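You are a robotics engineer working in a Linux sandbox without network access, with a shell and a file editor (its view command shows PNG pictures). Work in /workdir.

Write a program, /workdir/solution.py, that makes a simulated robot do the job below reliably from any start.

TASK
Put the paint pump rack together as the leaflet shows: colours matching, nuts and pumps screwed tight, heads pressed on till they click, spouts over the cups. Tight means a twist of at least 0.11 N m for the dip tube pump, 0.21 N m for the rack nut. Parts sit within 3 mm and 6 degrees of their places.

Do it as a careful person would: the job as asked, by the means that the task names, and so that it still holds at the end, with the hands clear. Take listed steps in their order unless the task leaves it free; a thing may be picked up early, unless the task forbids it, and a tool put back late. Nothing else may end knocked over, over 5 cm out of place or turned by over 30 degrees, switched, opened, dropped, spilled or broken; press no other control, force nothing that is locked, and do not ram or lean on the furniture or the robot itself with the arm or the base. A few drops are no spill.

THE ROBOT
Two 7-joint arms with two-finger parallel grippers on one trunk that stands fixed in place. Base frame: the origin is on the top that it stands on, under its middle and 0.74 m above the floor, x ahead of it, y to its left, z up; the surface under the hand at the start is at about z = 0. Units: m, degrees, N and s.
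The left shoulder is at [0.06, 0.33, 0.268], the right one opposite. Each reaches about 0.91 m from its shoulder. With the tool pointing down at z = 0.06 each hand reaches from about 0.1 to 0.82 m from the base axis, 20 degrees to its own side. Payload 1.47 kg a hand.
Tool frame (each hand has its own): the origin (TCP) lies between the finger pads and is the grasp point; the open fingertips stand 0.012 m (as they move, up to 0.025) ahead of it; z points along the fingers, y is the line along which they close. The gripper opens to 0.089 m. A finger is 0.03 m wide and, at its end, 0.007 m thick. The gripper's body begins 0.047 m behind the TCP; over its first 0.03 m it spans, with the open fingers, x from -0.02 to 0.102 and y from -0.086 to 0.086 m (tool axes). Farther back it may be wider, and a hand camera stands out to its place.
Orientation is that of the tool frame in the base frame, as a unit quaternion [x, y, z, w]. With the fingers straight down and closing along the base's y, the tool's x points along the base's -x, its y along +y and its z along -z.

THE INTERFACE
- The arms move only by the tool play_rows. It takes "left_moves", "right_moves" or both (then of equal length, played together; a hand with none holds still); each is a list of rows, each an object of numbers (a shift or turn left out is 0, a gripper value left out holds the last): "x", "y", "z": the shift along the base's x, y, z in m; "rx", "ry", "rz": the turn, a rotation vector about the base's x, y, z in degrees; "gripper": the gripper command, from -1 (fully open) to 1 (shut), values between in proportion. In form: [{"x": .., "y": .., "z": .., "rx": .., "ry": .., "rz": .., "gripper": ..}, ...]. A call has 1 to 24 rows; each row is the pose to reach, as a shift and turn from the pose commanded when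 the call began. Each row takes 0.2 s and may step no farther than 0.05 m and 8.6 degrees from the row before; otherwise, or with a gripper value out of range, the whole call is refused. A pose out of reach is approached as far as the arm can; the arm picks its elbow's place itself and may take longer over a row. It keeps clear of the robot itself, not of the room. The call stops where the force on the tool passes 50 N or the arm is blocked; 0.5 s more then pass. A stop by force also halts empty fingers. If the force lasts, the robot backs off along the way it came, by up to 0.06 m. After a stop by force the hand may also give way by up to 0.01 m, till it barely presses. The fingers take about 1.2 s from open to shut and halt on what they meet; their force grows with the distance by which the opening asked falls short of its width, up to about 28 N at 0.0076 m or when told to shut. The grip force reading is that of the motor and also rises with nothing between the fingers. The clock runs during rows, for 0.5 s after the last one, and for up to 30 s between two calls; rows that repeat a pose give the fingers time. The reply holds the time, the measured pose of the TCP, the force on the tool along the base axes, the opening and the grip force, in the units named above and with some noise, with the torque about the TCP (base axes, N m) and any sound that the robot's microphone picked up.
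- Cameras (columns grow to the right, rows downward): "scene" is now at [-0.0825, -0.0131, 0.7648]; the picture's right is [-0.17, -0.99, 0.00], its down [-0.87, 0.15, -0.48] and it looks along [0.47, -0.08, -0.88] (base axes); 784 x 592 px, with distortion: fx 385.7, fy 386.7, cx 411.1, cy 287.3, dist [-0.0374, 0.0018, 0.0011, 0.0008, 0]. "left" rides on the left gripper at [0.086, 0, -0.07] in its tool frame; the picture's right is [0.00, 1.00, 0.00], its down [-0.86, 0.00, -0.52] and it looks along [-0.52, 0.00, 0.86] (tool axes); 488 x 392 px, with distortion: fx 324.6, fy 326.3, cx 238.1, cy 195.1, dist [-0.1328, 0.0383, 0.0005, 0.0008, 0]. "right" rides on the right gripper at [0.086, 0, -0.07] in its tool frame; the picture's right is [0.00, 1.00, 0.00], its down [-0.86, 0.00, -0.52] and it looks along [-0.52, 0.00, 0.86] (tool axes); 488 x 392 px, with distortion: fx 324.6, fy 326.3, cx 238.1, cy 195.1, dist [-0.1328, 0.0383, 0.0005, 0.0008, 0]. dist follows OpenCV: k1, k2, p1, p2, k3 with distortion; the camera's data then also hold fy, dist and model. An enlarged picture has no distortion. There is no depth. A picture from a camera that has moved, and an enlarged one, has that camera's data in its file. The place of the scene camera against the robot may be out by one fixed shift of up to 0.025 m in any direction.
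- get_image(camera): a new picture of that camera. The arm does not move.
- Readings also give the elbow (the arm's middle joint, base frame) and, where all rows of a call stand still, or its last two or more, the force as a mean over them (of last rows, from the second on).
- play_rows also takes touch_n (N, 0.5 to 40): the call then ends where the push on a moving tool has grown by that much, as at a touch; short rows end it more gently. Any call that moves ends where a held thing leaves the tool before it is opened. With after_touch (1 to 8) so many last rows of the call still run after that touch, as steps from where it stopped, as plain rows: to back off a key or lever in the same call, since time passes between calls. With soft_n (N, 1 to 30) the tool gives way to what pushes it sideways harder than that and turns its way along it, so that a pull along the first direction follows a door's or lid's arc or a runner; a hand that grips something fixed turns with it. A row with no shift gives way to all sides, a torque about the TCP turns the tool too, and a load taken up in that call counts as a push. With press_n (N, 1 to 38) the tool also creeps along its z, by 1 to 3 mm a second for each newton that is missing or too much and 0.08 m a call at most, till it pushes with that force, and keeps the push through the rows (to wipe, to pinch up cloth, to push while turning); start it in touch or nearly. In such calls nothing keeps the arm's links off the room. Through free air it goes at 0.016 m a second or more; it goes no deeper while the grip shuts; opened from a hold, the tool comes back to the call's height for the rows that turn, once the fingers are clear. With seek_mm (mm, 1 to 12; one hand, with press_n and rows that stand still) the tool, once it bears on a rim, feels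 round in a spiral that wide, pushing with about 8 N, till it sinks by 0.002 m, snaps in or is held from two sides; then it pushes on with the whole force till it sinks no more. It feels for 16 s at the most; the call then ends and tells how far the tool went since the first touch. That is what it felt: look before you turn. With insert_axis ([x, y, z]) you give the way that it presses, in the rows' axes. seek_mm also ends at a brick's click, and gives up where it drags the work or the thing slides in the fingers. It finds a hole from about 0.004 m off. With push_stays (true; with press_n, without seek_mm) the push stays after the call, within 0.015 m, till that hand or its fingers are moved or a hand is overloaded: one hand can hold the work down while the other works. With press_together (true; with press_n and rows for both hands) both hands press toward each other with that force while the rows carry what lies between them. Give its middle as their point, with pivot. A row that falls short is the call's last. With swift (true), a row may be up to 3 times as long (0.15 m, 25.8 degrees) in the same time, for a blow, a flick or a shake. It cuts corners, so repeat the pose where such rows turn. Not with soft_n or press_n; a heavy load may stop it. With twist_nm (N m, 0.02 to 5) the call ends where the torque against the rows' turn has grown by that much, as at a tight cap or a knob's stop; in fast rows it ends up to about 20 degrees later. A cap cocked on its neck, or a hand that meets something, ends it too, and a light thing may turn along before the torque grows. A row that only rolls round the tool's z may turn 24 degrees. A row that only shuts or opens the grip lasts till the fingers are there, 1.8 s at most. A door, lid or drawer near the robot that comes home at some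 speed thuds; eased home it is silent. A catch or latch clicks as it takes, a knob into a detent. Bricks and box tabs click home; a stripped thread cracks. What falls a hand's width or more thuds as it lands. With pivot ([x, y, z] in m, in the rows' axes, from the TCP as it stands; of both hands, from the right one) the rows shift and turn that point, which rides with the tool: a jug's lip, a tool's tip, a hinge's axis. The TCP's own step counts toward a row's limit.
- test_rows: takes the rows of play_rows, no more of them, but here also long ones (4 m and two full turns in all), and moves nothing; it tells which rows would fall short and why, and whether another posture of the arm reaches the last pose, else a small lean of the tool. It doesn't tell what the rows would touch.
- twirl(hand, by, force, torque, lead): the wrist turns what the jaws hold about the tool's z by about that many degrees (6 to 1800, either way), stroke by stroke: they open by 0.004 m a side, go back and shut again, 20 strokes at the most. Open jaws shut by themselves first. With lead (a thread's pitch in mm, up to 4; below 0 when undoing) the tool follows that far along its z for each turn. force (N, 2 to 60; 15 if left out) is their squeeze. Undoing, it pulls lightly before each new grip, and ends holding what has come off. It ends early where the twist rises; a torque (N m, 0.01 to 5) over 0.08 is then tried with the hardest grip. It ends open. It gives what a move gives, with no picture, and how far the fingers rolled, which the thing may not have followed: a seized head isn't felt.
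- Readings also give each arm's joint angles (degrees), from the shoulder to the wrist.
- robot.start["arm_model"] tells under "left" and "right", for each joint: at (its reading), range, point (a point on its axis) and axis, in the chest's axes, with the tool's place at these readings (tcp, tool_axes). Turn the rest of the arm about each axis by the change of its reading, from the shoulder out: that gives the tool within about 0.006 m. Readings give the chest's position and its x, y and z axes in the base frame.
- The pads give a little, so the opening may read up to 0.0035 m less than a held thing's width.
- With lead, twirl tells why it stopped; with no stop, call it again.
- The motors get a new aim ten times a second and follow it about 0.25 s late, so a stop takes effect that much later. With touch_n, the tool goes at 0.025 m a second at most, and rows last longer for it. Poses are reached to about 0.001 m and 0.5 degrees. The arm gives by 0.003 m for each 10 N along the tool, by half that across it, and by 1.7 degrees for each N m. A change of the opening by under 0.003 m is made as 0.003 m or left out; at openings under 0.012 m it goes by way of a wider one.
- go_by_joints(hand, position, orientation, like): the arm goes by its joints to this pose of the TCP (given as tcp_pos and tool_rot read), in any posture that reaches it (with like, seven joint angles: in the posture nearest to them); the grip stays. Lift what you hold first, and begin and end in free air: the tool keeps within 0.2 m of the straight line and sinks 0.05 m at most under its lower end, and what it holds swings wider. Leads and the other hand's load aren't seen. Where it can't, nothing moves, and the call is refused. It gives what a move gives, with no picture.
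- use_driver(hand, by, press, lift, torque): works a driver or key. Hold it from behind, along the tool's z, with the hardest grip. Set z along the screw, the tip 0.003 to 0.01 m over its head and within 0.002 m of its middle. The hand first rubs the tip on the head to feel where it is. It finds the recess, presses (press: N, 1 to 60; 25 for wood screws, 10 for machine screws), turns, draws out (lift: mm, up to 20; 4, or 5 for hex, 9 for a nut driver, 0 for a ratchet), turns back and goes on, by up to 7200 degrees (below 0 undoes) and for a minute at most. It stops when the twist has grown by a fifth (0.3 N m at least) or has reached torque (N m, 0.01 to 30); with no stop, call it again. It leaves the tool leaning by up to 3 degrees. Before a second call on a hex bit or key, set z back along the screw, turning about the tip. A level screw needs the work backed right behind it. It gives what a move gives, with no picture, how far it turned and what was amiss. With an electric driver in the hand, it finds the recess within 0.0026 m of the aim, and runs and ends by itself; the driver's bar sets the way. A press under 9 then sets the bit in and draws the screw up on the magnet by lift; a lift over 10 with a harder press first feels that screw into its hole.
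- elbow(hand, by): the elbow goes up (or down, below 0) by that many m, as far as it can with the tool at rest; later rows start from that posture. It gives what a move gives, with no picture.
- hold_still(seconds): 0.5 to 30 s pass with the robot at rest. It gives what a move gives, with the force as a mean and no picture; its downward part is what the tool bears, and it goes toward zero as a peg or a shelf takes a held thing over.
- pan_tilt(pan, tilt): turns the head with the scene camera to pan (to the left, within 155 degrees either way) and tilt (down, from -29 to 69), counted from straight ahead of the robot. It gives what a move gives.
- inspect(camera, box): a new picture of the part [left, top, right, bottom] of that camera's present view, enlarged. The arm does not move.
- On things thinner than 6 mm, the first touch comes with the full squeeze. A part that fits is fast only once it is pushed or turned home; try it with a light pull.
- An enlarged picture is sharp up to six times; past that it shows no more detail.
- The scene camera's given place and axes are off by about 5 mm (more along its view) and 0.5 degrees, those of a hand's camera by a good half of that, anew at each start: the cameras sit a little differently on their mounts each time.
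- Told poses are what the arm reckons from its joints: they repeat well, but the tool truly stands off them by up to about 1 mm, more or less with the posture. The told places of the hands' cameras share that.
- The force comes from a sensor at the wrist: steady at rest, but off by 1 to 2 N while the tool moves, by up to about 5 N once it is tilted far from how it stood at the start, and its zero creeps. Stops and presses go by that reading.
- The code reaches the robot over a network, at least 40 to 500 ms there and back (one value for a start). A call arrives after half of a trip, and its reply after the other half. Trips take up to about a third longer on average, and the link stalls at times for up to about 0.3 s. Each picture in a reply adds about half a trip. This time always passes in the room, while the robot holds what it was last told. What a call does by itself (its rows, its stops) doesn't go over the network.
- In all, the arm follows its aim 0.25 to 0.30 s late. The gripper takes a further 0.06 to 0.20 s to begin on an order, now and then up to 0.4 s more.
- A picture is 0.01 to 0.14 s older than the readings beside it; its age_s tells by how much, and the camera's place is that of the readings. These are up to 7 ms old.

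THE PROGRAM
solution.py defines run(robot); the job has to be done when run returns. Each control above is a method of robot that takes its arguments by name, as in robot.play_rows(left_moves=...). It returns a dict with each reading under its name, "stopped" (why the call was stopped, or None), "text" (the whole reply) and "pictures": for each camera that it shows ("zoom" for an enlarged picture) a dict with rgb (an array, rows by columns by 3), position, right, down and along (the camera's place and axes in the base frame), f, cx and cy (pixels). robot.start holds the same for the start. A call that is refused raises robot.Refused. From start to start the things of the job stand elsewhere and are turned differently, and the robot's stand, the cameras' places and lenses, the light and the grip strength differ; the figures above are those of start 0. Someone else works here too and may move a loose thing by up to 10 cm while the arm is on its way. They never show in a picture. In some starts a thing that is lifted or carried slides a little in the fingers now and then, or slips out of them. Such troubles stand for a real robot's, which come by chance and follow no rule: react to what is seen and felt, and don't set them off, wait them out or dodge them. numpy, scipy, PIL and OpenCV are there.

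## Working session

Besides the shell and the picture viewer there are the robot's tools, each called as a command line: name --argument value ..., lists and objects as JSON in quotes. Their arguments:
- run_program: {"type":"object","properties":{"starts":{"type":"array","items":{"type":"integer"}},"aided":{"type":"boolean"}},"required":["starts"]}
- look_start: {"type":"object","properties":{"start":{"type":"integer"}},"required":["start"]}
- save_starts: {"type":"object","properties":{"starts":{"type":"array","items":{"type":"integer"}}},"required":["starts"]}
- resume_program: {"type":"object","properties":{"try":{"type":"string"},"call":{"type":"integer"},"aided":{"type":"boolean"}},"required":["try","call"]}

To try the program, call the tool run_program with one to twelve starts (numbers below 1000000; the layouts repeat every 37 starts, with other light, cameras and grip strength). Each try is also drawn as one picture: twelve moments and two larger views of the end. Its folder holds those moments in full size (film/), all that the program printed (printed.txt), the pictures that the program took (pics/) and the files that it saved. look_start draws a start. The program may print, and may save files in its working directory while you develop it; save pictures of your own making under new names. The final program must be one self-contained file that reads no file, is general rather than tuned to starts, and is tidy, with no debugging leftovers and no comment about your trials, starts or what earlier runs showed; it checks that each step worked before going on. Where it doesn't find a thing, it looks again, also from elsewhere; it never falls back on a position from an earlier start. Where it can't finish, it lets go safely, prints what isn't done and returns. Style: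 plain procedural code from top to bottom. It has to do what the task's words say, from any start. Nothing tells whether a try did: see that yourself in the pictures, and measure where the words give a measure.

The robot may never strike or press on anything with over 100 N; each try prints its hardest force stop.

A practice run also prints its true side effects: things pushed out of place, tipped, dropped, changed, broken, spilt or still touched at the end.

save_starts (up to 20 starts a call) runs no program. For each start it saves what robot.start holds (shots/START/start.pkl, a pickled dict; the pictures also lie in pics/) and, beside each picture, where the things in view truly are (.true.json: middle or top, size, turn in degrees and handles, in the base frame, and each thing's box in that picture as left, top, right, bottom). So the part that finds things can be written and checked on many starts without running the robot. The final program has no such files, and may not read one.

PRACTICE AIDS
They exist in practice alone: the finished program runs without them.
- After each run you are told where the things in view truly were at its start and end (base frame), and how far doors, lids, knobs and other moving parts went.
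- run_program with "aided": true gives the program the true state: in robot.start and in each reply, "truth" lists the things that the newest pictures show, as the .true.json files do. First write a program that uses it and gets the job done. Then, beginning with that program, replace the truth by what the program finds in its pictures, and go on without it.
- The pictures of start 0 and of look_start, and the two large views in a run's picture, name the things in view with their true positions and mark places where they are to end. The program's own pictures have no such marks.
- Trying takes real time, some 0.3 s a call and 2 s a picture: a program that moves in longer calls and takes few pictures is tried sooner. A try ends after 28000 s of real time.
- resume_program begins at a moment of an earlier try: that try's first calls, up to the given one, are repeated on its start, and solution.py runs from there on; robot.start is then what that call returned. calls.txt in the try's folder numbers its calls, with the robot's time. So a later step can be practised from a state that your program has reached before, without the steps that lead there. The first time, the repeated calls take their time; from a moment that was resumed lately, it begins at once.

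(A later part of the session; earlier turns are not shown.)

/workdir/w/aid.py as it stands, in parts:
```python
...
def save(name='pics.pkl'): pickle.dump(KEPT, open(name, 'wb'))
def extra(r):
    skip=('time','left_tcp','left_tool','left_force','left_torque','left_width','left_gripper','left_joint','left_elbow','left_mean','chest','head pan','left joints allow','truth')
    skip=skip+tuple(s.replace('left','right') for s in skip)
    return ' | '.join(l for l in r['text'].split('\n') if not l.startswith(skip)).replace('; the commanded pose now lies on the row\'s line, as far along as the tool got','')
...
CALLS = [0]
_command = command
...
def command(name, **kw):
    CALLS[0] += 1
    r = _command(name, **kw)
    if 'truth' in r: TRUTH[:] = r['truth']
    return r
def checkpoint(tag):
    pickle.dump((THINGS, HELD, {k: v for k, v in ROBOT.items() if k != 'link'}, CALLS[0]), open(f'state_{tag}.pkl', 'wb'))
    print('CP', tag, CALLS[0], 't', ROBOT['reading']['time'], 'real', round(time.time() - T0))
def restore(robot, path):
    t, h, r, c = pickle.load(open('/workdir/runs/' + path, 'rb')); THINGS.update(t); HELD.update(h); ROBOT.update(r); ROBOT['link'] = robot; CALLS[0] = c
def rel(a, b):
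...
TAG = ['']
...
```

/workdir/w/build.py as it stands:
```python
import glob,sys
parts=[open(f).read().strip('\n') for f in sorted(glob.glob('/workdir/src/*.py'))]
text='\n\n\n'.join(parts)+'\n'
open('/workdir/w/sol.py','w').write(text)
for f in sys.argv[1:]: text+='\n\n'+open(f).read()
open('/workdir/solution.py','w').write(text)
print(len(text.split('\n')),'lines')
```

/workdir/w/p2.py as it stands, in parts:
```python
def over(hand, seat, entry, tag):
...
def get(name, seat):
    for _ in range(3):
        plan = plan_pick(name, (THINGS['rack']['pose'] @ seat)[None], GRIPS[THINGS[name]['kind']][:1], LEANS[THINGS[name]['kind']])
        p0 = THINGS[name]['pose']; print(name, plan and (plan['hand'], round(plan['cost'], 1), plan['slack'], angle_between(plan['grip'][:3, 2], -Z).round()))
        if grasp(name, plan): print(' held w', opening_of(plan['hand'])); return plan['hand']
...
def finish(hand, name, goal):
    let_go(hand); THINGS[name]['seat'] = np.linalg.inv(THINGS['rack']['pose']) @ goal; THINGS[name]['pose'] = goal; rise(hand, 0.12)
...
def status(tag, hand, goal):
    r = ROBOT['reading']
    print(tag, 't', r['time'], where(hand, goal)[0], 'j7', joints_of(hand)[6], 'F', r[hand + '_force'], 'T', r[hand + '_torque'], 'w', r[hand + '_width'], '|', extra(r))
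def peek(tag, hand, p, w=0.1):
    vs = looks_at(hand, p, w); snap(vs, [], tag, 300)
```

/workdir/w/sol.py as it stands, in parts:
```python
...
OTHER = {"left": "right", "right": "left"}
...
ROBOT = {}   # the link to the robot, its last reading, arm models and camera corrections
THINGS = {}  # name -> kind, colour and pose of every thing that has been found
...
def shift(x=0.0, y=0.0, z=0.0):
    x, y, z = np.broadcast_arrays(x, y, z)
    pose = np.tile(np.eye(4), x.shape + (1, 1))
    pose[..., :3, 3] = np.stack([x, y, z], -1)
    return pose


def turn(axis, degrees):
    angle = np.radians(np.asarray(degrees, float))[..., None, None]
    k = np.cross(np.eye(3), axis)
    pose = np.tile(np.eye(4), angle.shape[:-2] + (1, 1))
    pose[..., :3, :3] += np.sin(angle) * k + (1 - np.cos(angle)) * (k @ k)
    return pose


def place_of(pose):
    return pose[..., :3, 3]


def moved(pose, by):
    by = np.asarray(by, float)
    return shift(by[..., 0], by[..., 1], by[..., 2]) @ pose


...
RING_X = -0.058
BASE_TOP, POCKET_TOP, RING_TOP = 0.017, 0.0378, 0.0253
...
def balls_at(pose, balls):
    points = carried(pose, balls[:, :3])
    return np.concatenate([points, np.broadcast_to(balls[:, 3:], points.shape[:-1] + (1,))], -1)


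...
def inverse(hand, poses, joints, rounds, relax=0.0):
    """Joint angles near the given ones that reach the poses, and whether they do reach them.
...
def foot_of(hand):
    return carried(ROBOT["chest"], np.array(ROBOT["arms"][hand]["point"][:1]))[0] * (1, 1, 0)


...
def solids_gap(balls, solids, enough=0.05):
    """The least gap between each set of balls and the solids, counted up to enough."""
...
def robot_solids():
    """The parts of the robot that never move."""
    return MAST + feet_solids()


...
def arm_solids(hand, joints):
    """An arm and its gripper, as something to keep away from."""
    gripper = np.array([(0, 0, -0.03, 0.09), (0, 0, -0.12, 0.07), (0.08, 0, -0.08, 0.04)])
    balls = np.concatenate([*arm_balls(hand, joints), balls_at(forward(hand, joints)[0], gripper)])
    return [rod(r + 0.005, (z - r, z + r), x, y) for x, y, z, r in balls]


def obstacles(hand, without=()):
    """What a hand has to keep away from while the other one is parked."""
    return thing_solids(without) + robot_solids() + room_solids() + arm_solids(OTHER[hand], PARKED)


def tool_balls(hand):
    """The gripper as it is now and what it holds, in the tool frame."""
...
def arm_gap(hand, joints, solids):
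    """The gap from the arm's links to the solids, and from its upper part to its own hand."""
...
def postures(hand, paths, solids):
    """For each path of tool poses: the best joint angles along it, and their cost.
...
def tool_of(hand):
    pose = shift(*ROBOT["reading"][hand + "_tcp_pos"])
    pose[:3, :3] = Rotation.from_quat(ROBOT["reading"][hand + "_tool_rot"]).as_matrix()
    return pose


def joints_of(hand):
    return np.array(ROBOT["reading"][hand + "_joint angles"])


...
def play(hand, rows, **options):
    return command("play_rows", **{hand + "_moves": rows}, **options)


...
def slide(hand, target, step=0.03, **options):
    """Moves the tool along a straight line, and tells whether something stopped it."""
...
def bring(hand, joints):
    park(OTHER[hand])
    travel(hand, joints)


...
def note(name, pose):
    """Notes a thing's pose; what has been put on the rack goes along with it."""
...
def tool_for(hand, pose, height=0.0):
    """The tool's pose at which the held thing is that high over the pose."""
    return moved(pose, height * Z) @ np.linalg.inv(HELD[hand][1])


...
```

```bash
cd /workdir && cat > w/p3.py <<'EOF'
def run(robot):
    restore(robot, '023_start0/state_pump1.pkl')
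    try:
        th = THINGS['blue pump']; th['seat'] = shift(0, -0.085, 0.124); note('rack', THINGS['rack']['pose'])
        name = 'cup 1'; TAG[0] = name
        seat = shift(RING_X, -0.085, BASE_TOP); hand = get(name, seat); goal = over(hand, seat, 0.0085, 'cup')
        slide(hand, tool_for(hand, goal, -0.004), 0.003, touch_n=4); status('touch', hand, goal); peek('a', hand, place_of(goal) + 0.02 * Z)
        finish(hand, name, goal); checkpoint('cup')
        name = 'blue head'; TAG[0] = name
        seat = shift(0, -0.085, 0.160) @ turn(Z, 180); hand = get(name, seat); goal = over(hand, seat, 0.0125, 'head'); checkpoint('head_over')
        slide(hand, tool_for(hand, goal, -0.004), 0.002, touch_n=3); status('touch', hand, goal); peek('b', hand, place_of(goal) + 0.02 * Z)
        for f in (6, 12, 18, 25, 32):
            r = play(hand, [{}] * 10, press_n=f); status(f'press {f}', hand, goal)
            if 'click' in r['text']: break
        peek('c', hand, place_of(goal) + 0.02 * Z); print(r['text'])
        slide(hand, moved(tool_of(hand), 0.008 * Z), 0.001, touch_n=3); status('pull', hand, goal)
        finish(hand, name, goal); peek('d', hand, place_of(goal) + 0.02 * Z)
    finally: save()
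EOF
python3 w/build.py w/aid.py w/p2.py w/p3.py
```

```text
1636 lines
```

resume_program --try "runs/023_start0" --call 336

```text
refused: call: 1 to 334 in that try
```

```bash
cd /workdir && python3 - <<'EOF'
s=open('w/aid.py').read()
s=s.replace("""    CALLS[0] += 1
    r = _command(name, **kw)
""","""    try: r = _command(name, **kw)
    except ROBOT['link'].Refused as e: print('REFUSED', name, str(e)[:150]); raise
    CALLS[0] += 1
""")
s=s.replace("ROBOT['link'] = robot; CALLS[0] = c","ROBOT['link'] = robot; CALLS[0] = call or c").replace("def restore(robot, path):","def restore(robot, path, call=0):")
open('w/aid.py','w').write(s)
s=open('w/p3.py').read().replace("state_pump1.pkl')","state_pump1.pkl', 334)");open('w/p3.py','w').write(s)
EOF
python3 w/build.py w/aid.py w/p2.py w/p3.py; tail -2 runs/023_start0/calls.txt
```

```text
1637 lines
333 753.5 s inspect
334 755.6 s play_rows
```

resume_program --try "runs/023_start0" --call 334

```text
start 0: the program crashed; ended at 817 s after 42 calls; force stops 0; side effects: none; picture: runs/024_start0/film.png
truly, at the start (base frame, m): pump rack base middle [0.39, -0.05, 0.066], turned -90.0 degrees; square bottle middle [0.382, 0.174, 0.061], turned -170.0 degrees; drip cup middle [0.138, 0.184, 0.02], turned 9.0 degrees; square bottle middle [0.151, -0.047, 0.061], turned -59.0 degrees; drip cup middle [0.504, 0.182, 0.02], turned 179.0 degrees; square bottle middle [0.291, 0.241, 0.061], turned 158.0 degrees; drip cup middle [0.513, 0.262, 0.02], turned -99.0 degrees; neck plate middle [0.28, 0.021, 0.004], turned -89.0 degrees; dip tube pump middle [0.424, -0.52, 0.019], turned -20.0 degrees; pump head middle [0.586, -0.402, 0.014], turned 90.0 degrees; dip tube pump middle [0.517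, -0.302, 0.019], turned -168.0 degrees; pump head middle [0.193, -0.264, 0.014], turned 53.0 degrees; dip tube pump middle [0.312, -0.299, 0.015], turned -53.0 degrees; pump head middle [0.17, -0.362, 0.014], turned -21.0 degrees; rack nut middle [0.131, 0.244, 0.01], turned 92.0 degrees; rack nut middle [0.506, -0.159, 0.01], turned 161.0 degrees
truly, at the end (base frame, m): pump rack base middle [0.389, -0.049, 0.066], turned -90.0 degrees; square bottle middle [0.413, 0.036, 0.078], turned -179.0 degrees; drip cup middle [0.356, -0.134, 0.037], turned 129.0 degrees; square bottle middle [0.414, -0.048, 0.078], turned 0.0 degrees; drip cup middle [0.504, 0.182, 0.02], turned 179.0 degrees; square bottle middle [0.414, -0.134, 0.078], turned -178.0 degrees; neck plate middle [0.413, -0.049, 0.118], turned -90.0 degrees; dip tube pump middle [0.424, -0.52, 0.019], turned -20.0 degrees; pump head middle [0.586, -0.402, 0.014], turned 90.0 degrees; dip tube pump middle [0.517, -0.302, 0.019], turned -168.0 degrees; pump head middle [0.193, -0.264, 0.014], turned 53.0 degrees; dip tube pump middle [0.414, -0.134, 0.102], turned 32.0 degrees; pump head middle [0.17, -0.362, 0.014], turned -21.0 degrees; rack nut middle [0.131, 0.244, 0.01], turned 92.0 degrees; rack nut middle [0.413, 0.101, 0.132], turned -154.0 degrees; drying stand middle [0.424, -0.365, 0.054], turned -90.0 degrees
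cup 1 ('right', np.float64(2.0), 0.014, np.float64(12.0))
 held w 0.0377
  hold [0.66 0.65] ([0.2, -0.0, 1.0], [0.2, -0.1, 0.0]) ([-0.0, -0.6, 0.8], [0.3, -0.1, -0.0])
cup 0 rack True ([-0.6, 0.3, 0.0], [-0.0, -0.0, 0.3])
  hold [0.69 0.69] ([0.1, 0.1, 0.2], [0.2, -0.3, -0.0]) ([0.1, 0.1, 0.3], [0.2, -0.4, 0.0])
cup 1 rack True ([-0.4, 0.5, 0.0], [-0.0, -0.0, 0.4])
touch t 797.2 [0.4, 0.3, 9.2] j7 -127.6 F [0.6, 0.3, 1.3] T [-0.01, 0.17, 0.0] w 0.0377 | stopped in row 4 (right hand): the force on the tool changed by as much as was asked
CP cup 365 t 801.3 real 189
blue head ('left', np.float64(3.9), 0.014, np.float64(0.0))
REFUSED go_by_joints it found no way there; nothing moved
REFUSED go_by_joints it found no way there; nothing moved
REFUSED go_by_joints it found no way there; nothing moved
REFUSED go_by_joints it found no way there; nothing moved
Traceback (most recent call last):
  File "solution.py", line 1628, in run
    seat = shift(0, -0.085, 0.160) @ turn(Z, 180); hand = get(name, seat); goal = over(hand, seat, 0.0125, 'head'); checkpoint('head_over')
                                                          ~~~^^^^^^^^^^^^
  File "solution.py", line 1606, in get
    if grasp(name, plan): print(' held w', opening_of(plan['hand'])); return plan['hand']
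       ~~~~~^^^^^^^^^^^^
  File "solution.py", line 1459, in grasp
    bring(hand, plan["joints"])
    ~~~~~^^^^^^^^^^^^^^^^^^^^^^
  File "solution.py", line 691, in bring
    travel(hand, joints)
    ~~~~~~^^^^^^^^^^^^^^
  File "solution.py", line 680, in travel
    hop(hand, joints)
    ~~~^^^^^^^^^^^^^^
  File "solution.py", line 675, in hop
    hop(hand, goal, splits - 1)
    ~~~^^^^^^^^^^^^^^^^^^^^^^^^
  File "solution.py", line 675, in hop
    hop(hand, goal, splits - 1)
    ~~~^^^^^^^^^^^^^^^^^^^^^^^^
  File "solution.py", line 675, in hop
    hop(hand, goal, splits - 1)
    ~~~^^^^^^^^^^^^^^^^^^^^^^^^
  File "solution.py", line 669, in hop
    raise Trouble(f"the {hand} arm cannot go there: {refusal}") from None
<run_path>.Trouble: the left arm cannot go there: it found no way there; nothing moved
```

```bash
cd /workdir && cat > w/p3.py <<'EOF'
def run(robot):
    restore(robot, '019_start0/state_survey.pkl')
    for n in list(THINGS):
        if n not in ('rack', 'leaflet'): del THINGS[n]
    first = True
    for hand, target, z, roll in (('left', foot_of('right'), 0.18, 0), ('left', foot_of('right'), 0.18, 90), ('left', foot_of('right'), 0.18, 180), ('left', np.zeros(3), 0.17, 180), ('left', np.zeros(3), 0.17, 90), ('right', foot_of('right'), 0.18, 180), ('right', foot_of('right'), 0.18, 90)):
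        tool = shift(target[0] + 0.24, target[1], z) @ turn(Z, roll) @ turn(Y, 180)
        j, c = postures(hand, tool[None, None], obstacles(hand))
        if np.isinf(c[0]): print('no posture'); continue
        bring(hand, j[0, 0])
        for dz in (0, -0.15):
            rows = [{'z': dz}] + [{'x': -0.04 - 0.007 * i, 'z': dz} for i in range(23)]
            r = command('test_rows', **{hand + '_moves': rows})
            print(hand, target[:2], z + dz, roll, extra(r)[:330])
            jj = joints_of(hand)[None]; out = []
            for row in rows:
                t = moved(tool, (row.get('x', 0), 0, row['z'])); jj, ok = inverse(hand, t[None], jj, 12)
                b = balls_at(t, tool_balls(hand)); o = robot_solids() + arm_solids(OTHER[hand], joints_of(OTHER[hand]))
                out.append('%d/%d' % (1e3 * solids_gap(b, o, 0.1), 1e3 * arm_gap(hand, jj, o)[0]) if ok[0] else 'x')
            print('   ', ' '.join(out))
EOF
python3 w/build.py w/aid.py w/p2.py w/p3.py; grep -m1 "CP survey" runs/019_start0/printed.txt
```

```text
1639 lines
CP survey 73 t 151.7 real 105
```

resume_program --try "runs/019_start0" --call 74

```text
start 0: the program ran to its end; ended at 199 s after 28 calls; force stops 0; side effects: none; picture: runs/025_start0/film.png
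truly, at the start (base frame, m): pump rack base middle [0.39, -0.05, 0.066], turned -90.0 degrees; square bottle middle [0.382, 0.174, 0.061], turned -170.0 degrees; drip cup middle [0.138, 0.184, 0.02], turned 9.0 degrees; square bottle middle [0.151, -0.047, 0.061], turned -59.0 degrees; drip cup middle [0.504, 0.182, 0.02], turned 179.0 degrees; square bottle middle [0.291, 0.241, 0.061], turned 158.0 degrees; drip cup middle [0.513, 0.262, 0.02], turned -99.0 degrees; neck plate middle [0.28, 0.021, 0.004], turned -89.0 degrees; dip tube pump middle [0.424, -0.52, 0.019], turned -20.0 degrees; pump head middle [0.586, -0.402, 0.014], turned 90.0 degrees; dip tube pump middle [0.517, -0.302, 0.019], turned -168.0 degrees; pump head middle [0.193, -0.264, 0.014], turned 53.0 degrees; dip tube pump middle [0.312, -0.299, 0.015], turned -53.0 degrees; pump head middle [0.17, -0.362, 0.014], turned -21.0 degrees; rack nut middle [0.131, 0.244, 0.01], turned 92.0 degrees; rack nut middle [0.506, -0.159, 0.01], turned 161.0 degrees
truly, at the end (base frame, m): pump rack base middle [0.39, -0.05, 0.066], turned -90.0 degrees; square bottle middle [0.382, 0.174, 0.061], turned -170.0 degrees; drip cup middle [0.138, 0.184, 0.02], turned 9.0 degrees; square bottle middle [0.151, -0.047, 0.061], turned -59.0 degrees; drip cup middle [0.504, 0.182, 0.02], turned 179.0 degrees; square bottle middle [0.291, 0.241, 0.061], turned 158.0 degrees; drip cup middle [0.513, 0.262, 0.02], turned -99.0 degrees; neck plate middle [0.28, 0.021, 0.004], turned -89.0 degrees; dip tube pump middle [0.424, -0.52, 0.019], turned -20.0 degrees; pump head middle [0.586, -0.402, 0.014], turned 90.0 degrees; dip tube pump middle [0.517, -0.302, 0.019], turned -168.0 degrees; pump head middle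 [0.193, -0.264, 0.014], turned 53.0 degrees; dip tube pump middle [0.312, -0.299, 0.015], turned -53.0 degrees; pump head middle [0.17, -0.362, 0.014], turned -21.0 degrees; rack nut middle [0.131, 0.244, 0.01], turned 92.0 degrees; rack nut middle [0.506, -0.159, 0.01], turned 161.0 degrees
hort by 0.004 m and 0.0 degrees; no clear posture reaches the last pose from here; it does with the tool turned by [0.0, 30.0, 0.0] degrees about the base axes)
    100/50 66/50 59/50 52/50 45/50 38/50 31/50 24/50 18/47 11/41 4/35 -3/29 -10/24 -17/19 -24/15 -26/11 -26/8 -26/5 -29/4 -29/3 -29/3 -29/3 -29/2 -29/-4
left [0. 0.] 0.17 90 left hand would fall short: row 21, 22, 23, 24 (row 21: the arm would meet the robot's body; short by 0.004 m and 0.0 degrees; no clear posture reaches the last pose from here)
    100/50 79/50 74/50 68/50 62/50 56/50 50/50 45/50 41/50 37/50 34/50 33/50 32/50 25/50 18/50 11/50 5/50 -1/50 -8/50 -15/50 -21/50 -28/48 -29/42 -31/35
left [0. 0.] 0.020000000000000018 90 left hand would fall short: row 14, 15, 16, 17, 18, 19, 20, 21, 22, 23, 24 (row 14: the arm would meet the robot's body; short by 0.004 m and 0.0 degrees; no clear posture reaches the last pose from here)
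    69/50 29/50 23/50 16/50 10/50 5/50 2/50 1/50 -4/47 -5/41 -7/35 -14/29 -21/24 -23/19 -27/15 -29/11 -34/8 -35/5 -40/4 -41/3 -47/3 -48/3 -48/2 -48/-4
right [ 0.0598 -0.3302] 0.18 180 right hand would fall short: row 13, 14, 15, 16, 17, 18, 19, 20, 21, 22, 23, 24 (row 13: the arm would meet the robot's body; short by 0.004 m and 0.0 degrees; no clear posture reaches the last pose from here)
    100/50 93/50 86/50 79/50 72/50 65/50 58/50 51/50 44/45 37/38 30/31 23/25 16/18 9/11 2/5 -4/-1 -11/-7 -18/-13 -25/-19 -32/-25 -39/-30 -45/-34 x x
right [ 0.0598 -0.3302] 0.03 180 right hand would fall short: row 6, 7, 8, 9, 10, 11, 12, 13, 14, 15, 16, 17, 18, 19, 20, 21, 22, 23, 24 (row 6: the arm would meet the robot's body; short by 0.007 m and 0.0 degrees; no clear posture reaches the last pose from here)
    100/50 x x x x x x x x x x x x x x x x x x x x x x x
right [ 0.0598 -0.3302] 0.18 90 right hand would fall short: row 10, 11, 12, 13, 14, 15, 16, 17, 18, 19, 20, 21, 22, 23, 24 (row 10: the arm would meet the robot's body; short by 0.01 m and 0.0 degrees; no clear posture reaches the last pose from here)
    94/50 54/50 47/50 40/50 33/50 26/50 19/50 12/44 5/38 -1/31 -8/25 -15/19 -22/12 -29/6 -36/0 -43/-4 -50/-9 -56/-14 -56/-18 -56/-21 -55/-23 -56/-26 x x
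right [ 0.0598 -0.3302] 0.03 90 right hand would fall short: row 6, 7, 8, 9, 10, 11, 12, 13, 14, 15, 16, 17, 18, 19, 20, 21, 22, 23, 24 (row 6: the arm would meet the robot's body; short by 0.007 m and 0.0 degrees; no clear posture reaches the last pose from here)
    94/50 x x x x x x x x x x x x x x x x x x x x x x x
```

```bash
cd /workdir && ls src w runs && wc -l src/* && cat src/10_head* src/20_shapes*
```

```text
runs:
003_start0
004_start0
005_start0
006_start0
007_start0
008_start0
009_start12
010_start0
011_start0
011_start21
012_start0
013_start0
014_start21
014_start3
014_start33
015_start116
015_start156
015_start201
015_start246
015_start287
015_start325
015_start364
015_start38
015_start78
016_start0
017_start0
017_start116
017_start38
017_start78
018_start0
019_start0
020_start0
021_start0
022_start0
023_start0
024_start0
025_start0

src:
10_head.py
20_shapes.py
25_looks.py
30_arm.py
40_motion.py
50_camera.py
60_see.py
70_find.py
75_watch.py
80_plan.py
85_handle.py

w:
__pycache__
aid.py
bias.py
build.py
cams0.pkl
cams1.pkl
dev.py
ed.py
geo.py
m.png
m2.png
meas0.pkl
montage.py
off.py
p1.py
p2.py
p3.py
sheet.py
sol.py
stack.py
t1.py
t2.py
t3.py
t4.py
t5.py
t6.py
t7.py
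t8.py
top0.png
top1.png
top2.png
top3.png
  106 src/10_head.py
  117 src/20_shapes.py
  138 src/25_looks.py
  196 src/30_arm.py
  132 src/40_motion.py
  117 src/50_camera.py
  277 src/60_see.py
   67 src/70_find.py
  129 src/75_watch.py
  140 src/80_plan.py
   66 src/85_handle.py
 1485 total
"""Puts the paint pump rack together: bottles, neck plate, nuts, pumps, cups, heads.

Poses are 4 x 4 matrices in the base frame, lengths are in metres and angles in degrees.
Every thing is found by laying its outline over pictures, and every move is checked against
a model of the things, the room and the robot before it is made.
"""
import functools
import itertools

import cv2
import numpy as np
from scipy.spatial.transform import Rotation

X, Y, Z = np.eye(3)
HANDS = ("left", "right")
OTHER = {"left": "right", "right": "left"}
MIRROR = {"left": -1, "right": 1}
COLOURS = ("red", "yellow", "blue")
FULL_OPEN = 0.0888
PARKED = np.array([90.0, -12, 0, 28, 0, 0, 0])

ROBOT = {}   # the link to the robot, its last reading, arm models and camera corrections
THINGS = {}  # name -> kind, colour and pose of every thing that has been found
HELD = {}    # hand -> name of the thing that it holds, and that thing's pose in the tool frame


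class Trouble(Exception):
    """A step did not go as planned."""


# ---------------------------------------------------------------- geometry

def dot(a, b):
    return np.einsum("...i,...i", a, b)


def length(v):
    return np.sqrt(dot(v, v))


def unit(v):
    return v / np.maximum(length(v), 1e-12)[..., None]


def shift(x=0.0, y=0.0, z=0.0):
    x, y, z = np.broadcast_arrays(x, y, z)
    pose = np.tile(np.eye(4), x.shape + (1, 1))
    pose[..., :3, 3] = np.stack([x, y, z], -1)
    return pose


def turn(axis, degrees):
    angle = np.radians(np.asarray(degrees, float))[..., None, None]
    k = np.cross(np.eye(3), axis)
    pose = np.tile(np.eye(4), angle.shape[:-2] + (1, 1))
    pose[..., :3, :3] += np.sin(angle) * k + (1 - np.cos(angle)) * (k @ k)
    return pose


def place_of(pose):
    return pose[..., :3, 3]


def moved(pose, by):
    by = np.asarray(by, float)
    return shift(by[..., 0], by[..., 1], by[..., 2]) @ pose


def rotated(pose, vectors):
    return vectors @ np.swapaxes(pose[..., :3, :3], -1, -2)


def carried(pose, points):
    return rotated(pose, points) + pose[..., None, :3, 3]


def twisted(pose, by, rotation_vector):
    """The pose shifted, and turned about its own origin; both are given in base axes."""
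    result = moved(pose, by)
    result[:3, :3] = Rotation.from_rotvec(rotation_vector).as_matrix() @ pose[:3, :3]
    return result


def difference(target, pose):
    """The shift, and the turn as a rotation vector in degrees, that lead to the target."""
    spin = Rotation.from_matrix(target[:3, :3] @ pose[:3, :3].T).as_rotvec(degrees=True)
    return place_of(target) - place_of(pose), spin


def distance(a, b):
    return length(place_of(a) - place_of(b))


def angle_between(a, b):
    return np.degrees(np.arccos(np.clip(dot(unit(a), unit(b)), -1, 1)))


def heading(vector):
    return np.degrees(np.arctan2(vector[..., 1], vector[..., 0]))


def combinations(*values):
    """All combinations of the values, as one flat array for each argument."""
    return [grid.ravel() for grid in np.meshgrid(*values, indexing="ij")]


# ---------------------------------------------------------------- shapes
# A solid is a pose, half sizes and the radius by which its edges along z are rounded.

def block(x, y, z, rounding=0.0):
    low, high = np.sort([x, y, z]).T
    return shift(*(low + high) / 2), (high - low) / 2, rounding


def rod(radius, z, x=0.0, y=0.0):
    return block((x - radius, x + radius), (y - radius, y + radius), z, radius)


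def placed(pose, solids):
    return [(pose @ at, half, rounding) for at, half, rounding in solids]


def both(half):
    return -half, half


# The rack's origin lies on the table under its middle pocket, with the cup rings toward -x.
POCKET_Y = {"red": 0.085, "yellow": 0.0, "blue": -0.085}
POST_Y = (0.15, -0.15)
RING_X = -0.058
BASE_TOP, POCKET_TOP, RING_TOP = 0.017, 0.0378, 0.0253
POST_TOP, PLATE_TOP, STUD_TOP = 0.114, 0.122, 0.131
BOTTLE_HEIGHT = 0.122
NECK_TOP = BASE_TOP + BOTTLE_HEIGHT
TUBE_LENGTH, COLLAR_TOP, STEM_TOP = 0.091, 0.0215, 0.0485
STAND_TOP, STAND_HOLES = 0.107, (-0.065, 0, 0.065)
LEAFLET_LEAN = 30.0

# Things stand on their origin. A pump's origin is the middle of its collar's lower rim,
# a head's spout points along x, and the leaflet's origin is the middle of its lower edge.
SOLIDS = {
    "rack": [block((-0.090, 0.042), both(0.17), (0, BASE_TOP))]
    + [block(both(0.031), (y - 0.031, y + 0.031), (0, POCKET_TOP)) for y in POCKET_Y.values()]
    + [rod(0.021, (0, RING_TOP), RING_X, y) for y in POCKET_Y.values()]
    + [rod(0.008, (0, POST_TOP), 0, y) for y in POST_Y]
    + [rod(0.004, (POST_TOP, STUD_TOP), 0, y) for y in POST_Y],
    "bottle": [block(both(0.026), both(0.026), (0, 0.094), 0.005),
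               rod(0.0135, (0.094, BOTTLE_HEIGHT))],
    "plate": [block(both(0.0235), both(0.168), (0, 0.008))],
    "nut": [rod(0.011, (0, 0.006)), rod(0.0155, (0.006, 0.020))],
    "pump": [rod(0.019, (0, COLLAR_TOP)), rod(0.008, (-0.028, 0.028)),
             rod(0.0045, (0.028, STEM_TOP)), rod(0.003, (-TUBE_LENGTH, -0.028))],
    "cup": [rod(0.0175, (0, 0.02)), rod(0.020, (0.02, 0.04))],
    "head": [rod(0.013, (0, 0.02)), rod(0.015, (0.02, 0.027)),
             block((0.012, 0.057), both(0.004), (0.015, 0.023)), rod(0.005, (0.008, 0.02), 0.056)],
    "stand": [block(both(0.041), both(0.11), (0, 0.012)),
              block(both(0.025), both(0.11), (0.098, STAND_TOP)),
              block(both(0.025), both(0.11), (0.045, 0.052)),
              block(both(0.025), (0.1, 0.11), (0, STAND_TOP)),
              block(both(0.025), (-0.11, -0.1), (0, STAND_TOP))],
    "leaflet": placed(turn(Y, LEAFLET_LEAN), [block((-0.004, 0.06), both(0.212), (0, 0.303))]),
}
MAST = [rod(0.048, (0, 0.09)), block((-0.11, 0.075), both(0.036), (0.085, 0.125))] + placed(
    shift(z=0.11) @ turn(Y, -15.5), [rod(0.024, (0, 0.62))]) + [
    block((-0.2, -0.03), both(0.08), (0.68, 0.85))]
TABLE = [block(both(2.0), both(2.0), (-0.5, 0))]


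def balls_in(solid, radius):
    """Balls (x, y, z, radius) that line a solid from within."""
    at, half, rounding = solid
    radius = min(radius, half.min())
    inner = half - radius
    counts = np.ceil(2 * inner / max(1.3 * radius, 0.0075) - 1e-6).astype(int) + 1
    points = np.stack(combinations(*map(np.linspace, -inner, inner, counts)), -1)
    points = points[(np.abs(points) >= inner - 1e-9).any(1)]
    if rounding > radius:
        core = np.clip(points[:, :2], rounding - half[:2], half[:2] - rounding)
        out = points[:, :2] - core
        points[:, :2] = core + unit(out) * np.minimum(length(out), rounding - radius)[:, None]
    return np.c_[carried(at, points), np.full(len(points), radius)]


def ball_row(start, end, radius, count):
    points = np.moveaxis(np.linspace(start, end, count), 0, -2)
    return np.concatenate([points, np.full(points.shape[:-1] + (1,), radius)], -1)


def balls_at(pose, balls):
    points = carried(pose, balls[:, :3])
    return np.concatenate([points, np.broadcast_to(balls[:, 3:], points.shape[:-1] + (1,))], -1)


@functools.cache
def thing_balls(kind):
    return np.concatenate([balls_in(solid, 0.012) for solid in SOLIDS[kind]])


def fingertip(opening):
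    """How far the fingertips stand ahead of the TCP; they swing on links."""
    return np.sqrt(0.055 ** 2 - (opening / 2 - 0.0089) ** 2) - 0.030


def hand_balls(opening):
    """The gripper and its camera, in the tool frame."""
    y, tip = opening / 2, fingertip(opening)
    knuckle = (0, y + 0.044, tip - 0.067)
    finger = np.concatenate([
        balls_in(block(both(0.015), (y, y + 0.007), (tip - 0.037, tip)), 0.0005),
        balls_in(block(both(0.009), (y + 0.007, y + 0.014), (tip - 0.040, tip - 0.009)), 0.003),
        balls_in(block(both(0.016), (y + 0.001, y + 0.018), (tip - 0.050, tip - 0.034)), 0.008),
        ball_row((0, y + 0.014, tip - 0.042), knuckle, 0.008, 5),
        ball_row(knuckle, (0, 0.045, -0.078), 0.008, 4)])
    return np.concatenate([
        finger, finger * (1, -1, 1, 1),
        balls_in(block((-0.024, 0.031), both(0.053), (-0.085, -0.046)), 0.014),
        balls_in(block(both(0.038), both(0.05), (-0.165, -0.075)), 0.028),
        balls_in(block((-0.058, -0.028), both(0.017), (-0.122, -0.078)), 0.011),
        balls_in(block((0.072, 0.108), both(0.017), (-0.098, -0.061)), 0.012),
        ball_row((0.04, 0, -0.117), (0.072, 0, -0.094), 0.008, 4),
        [(0, 0.042, -0.16, 0.012)]])
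```

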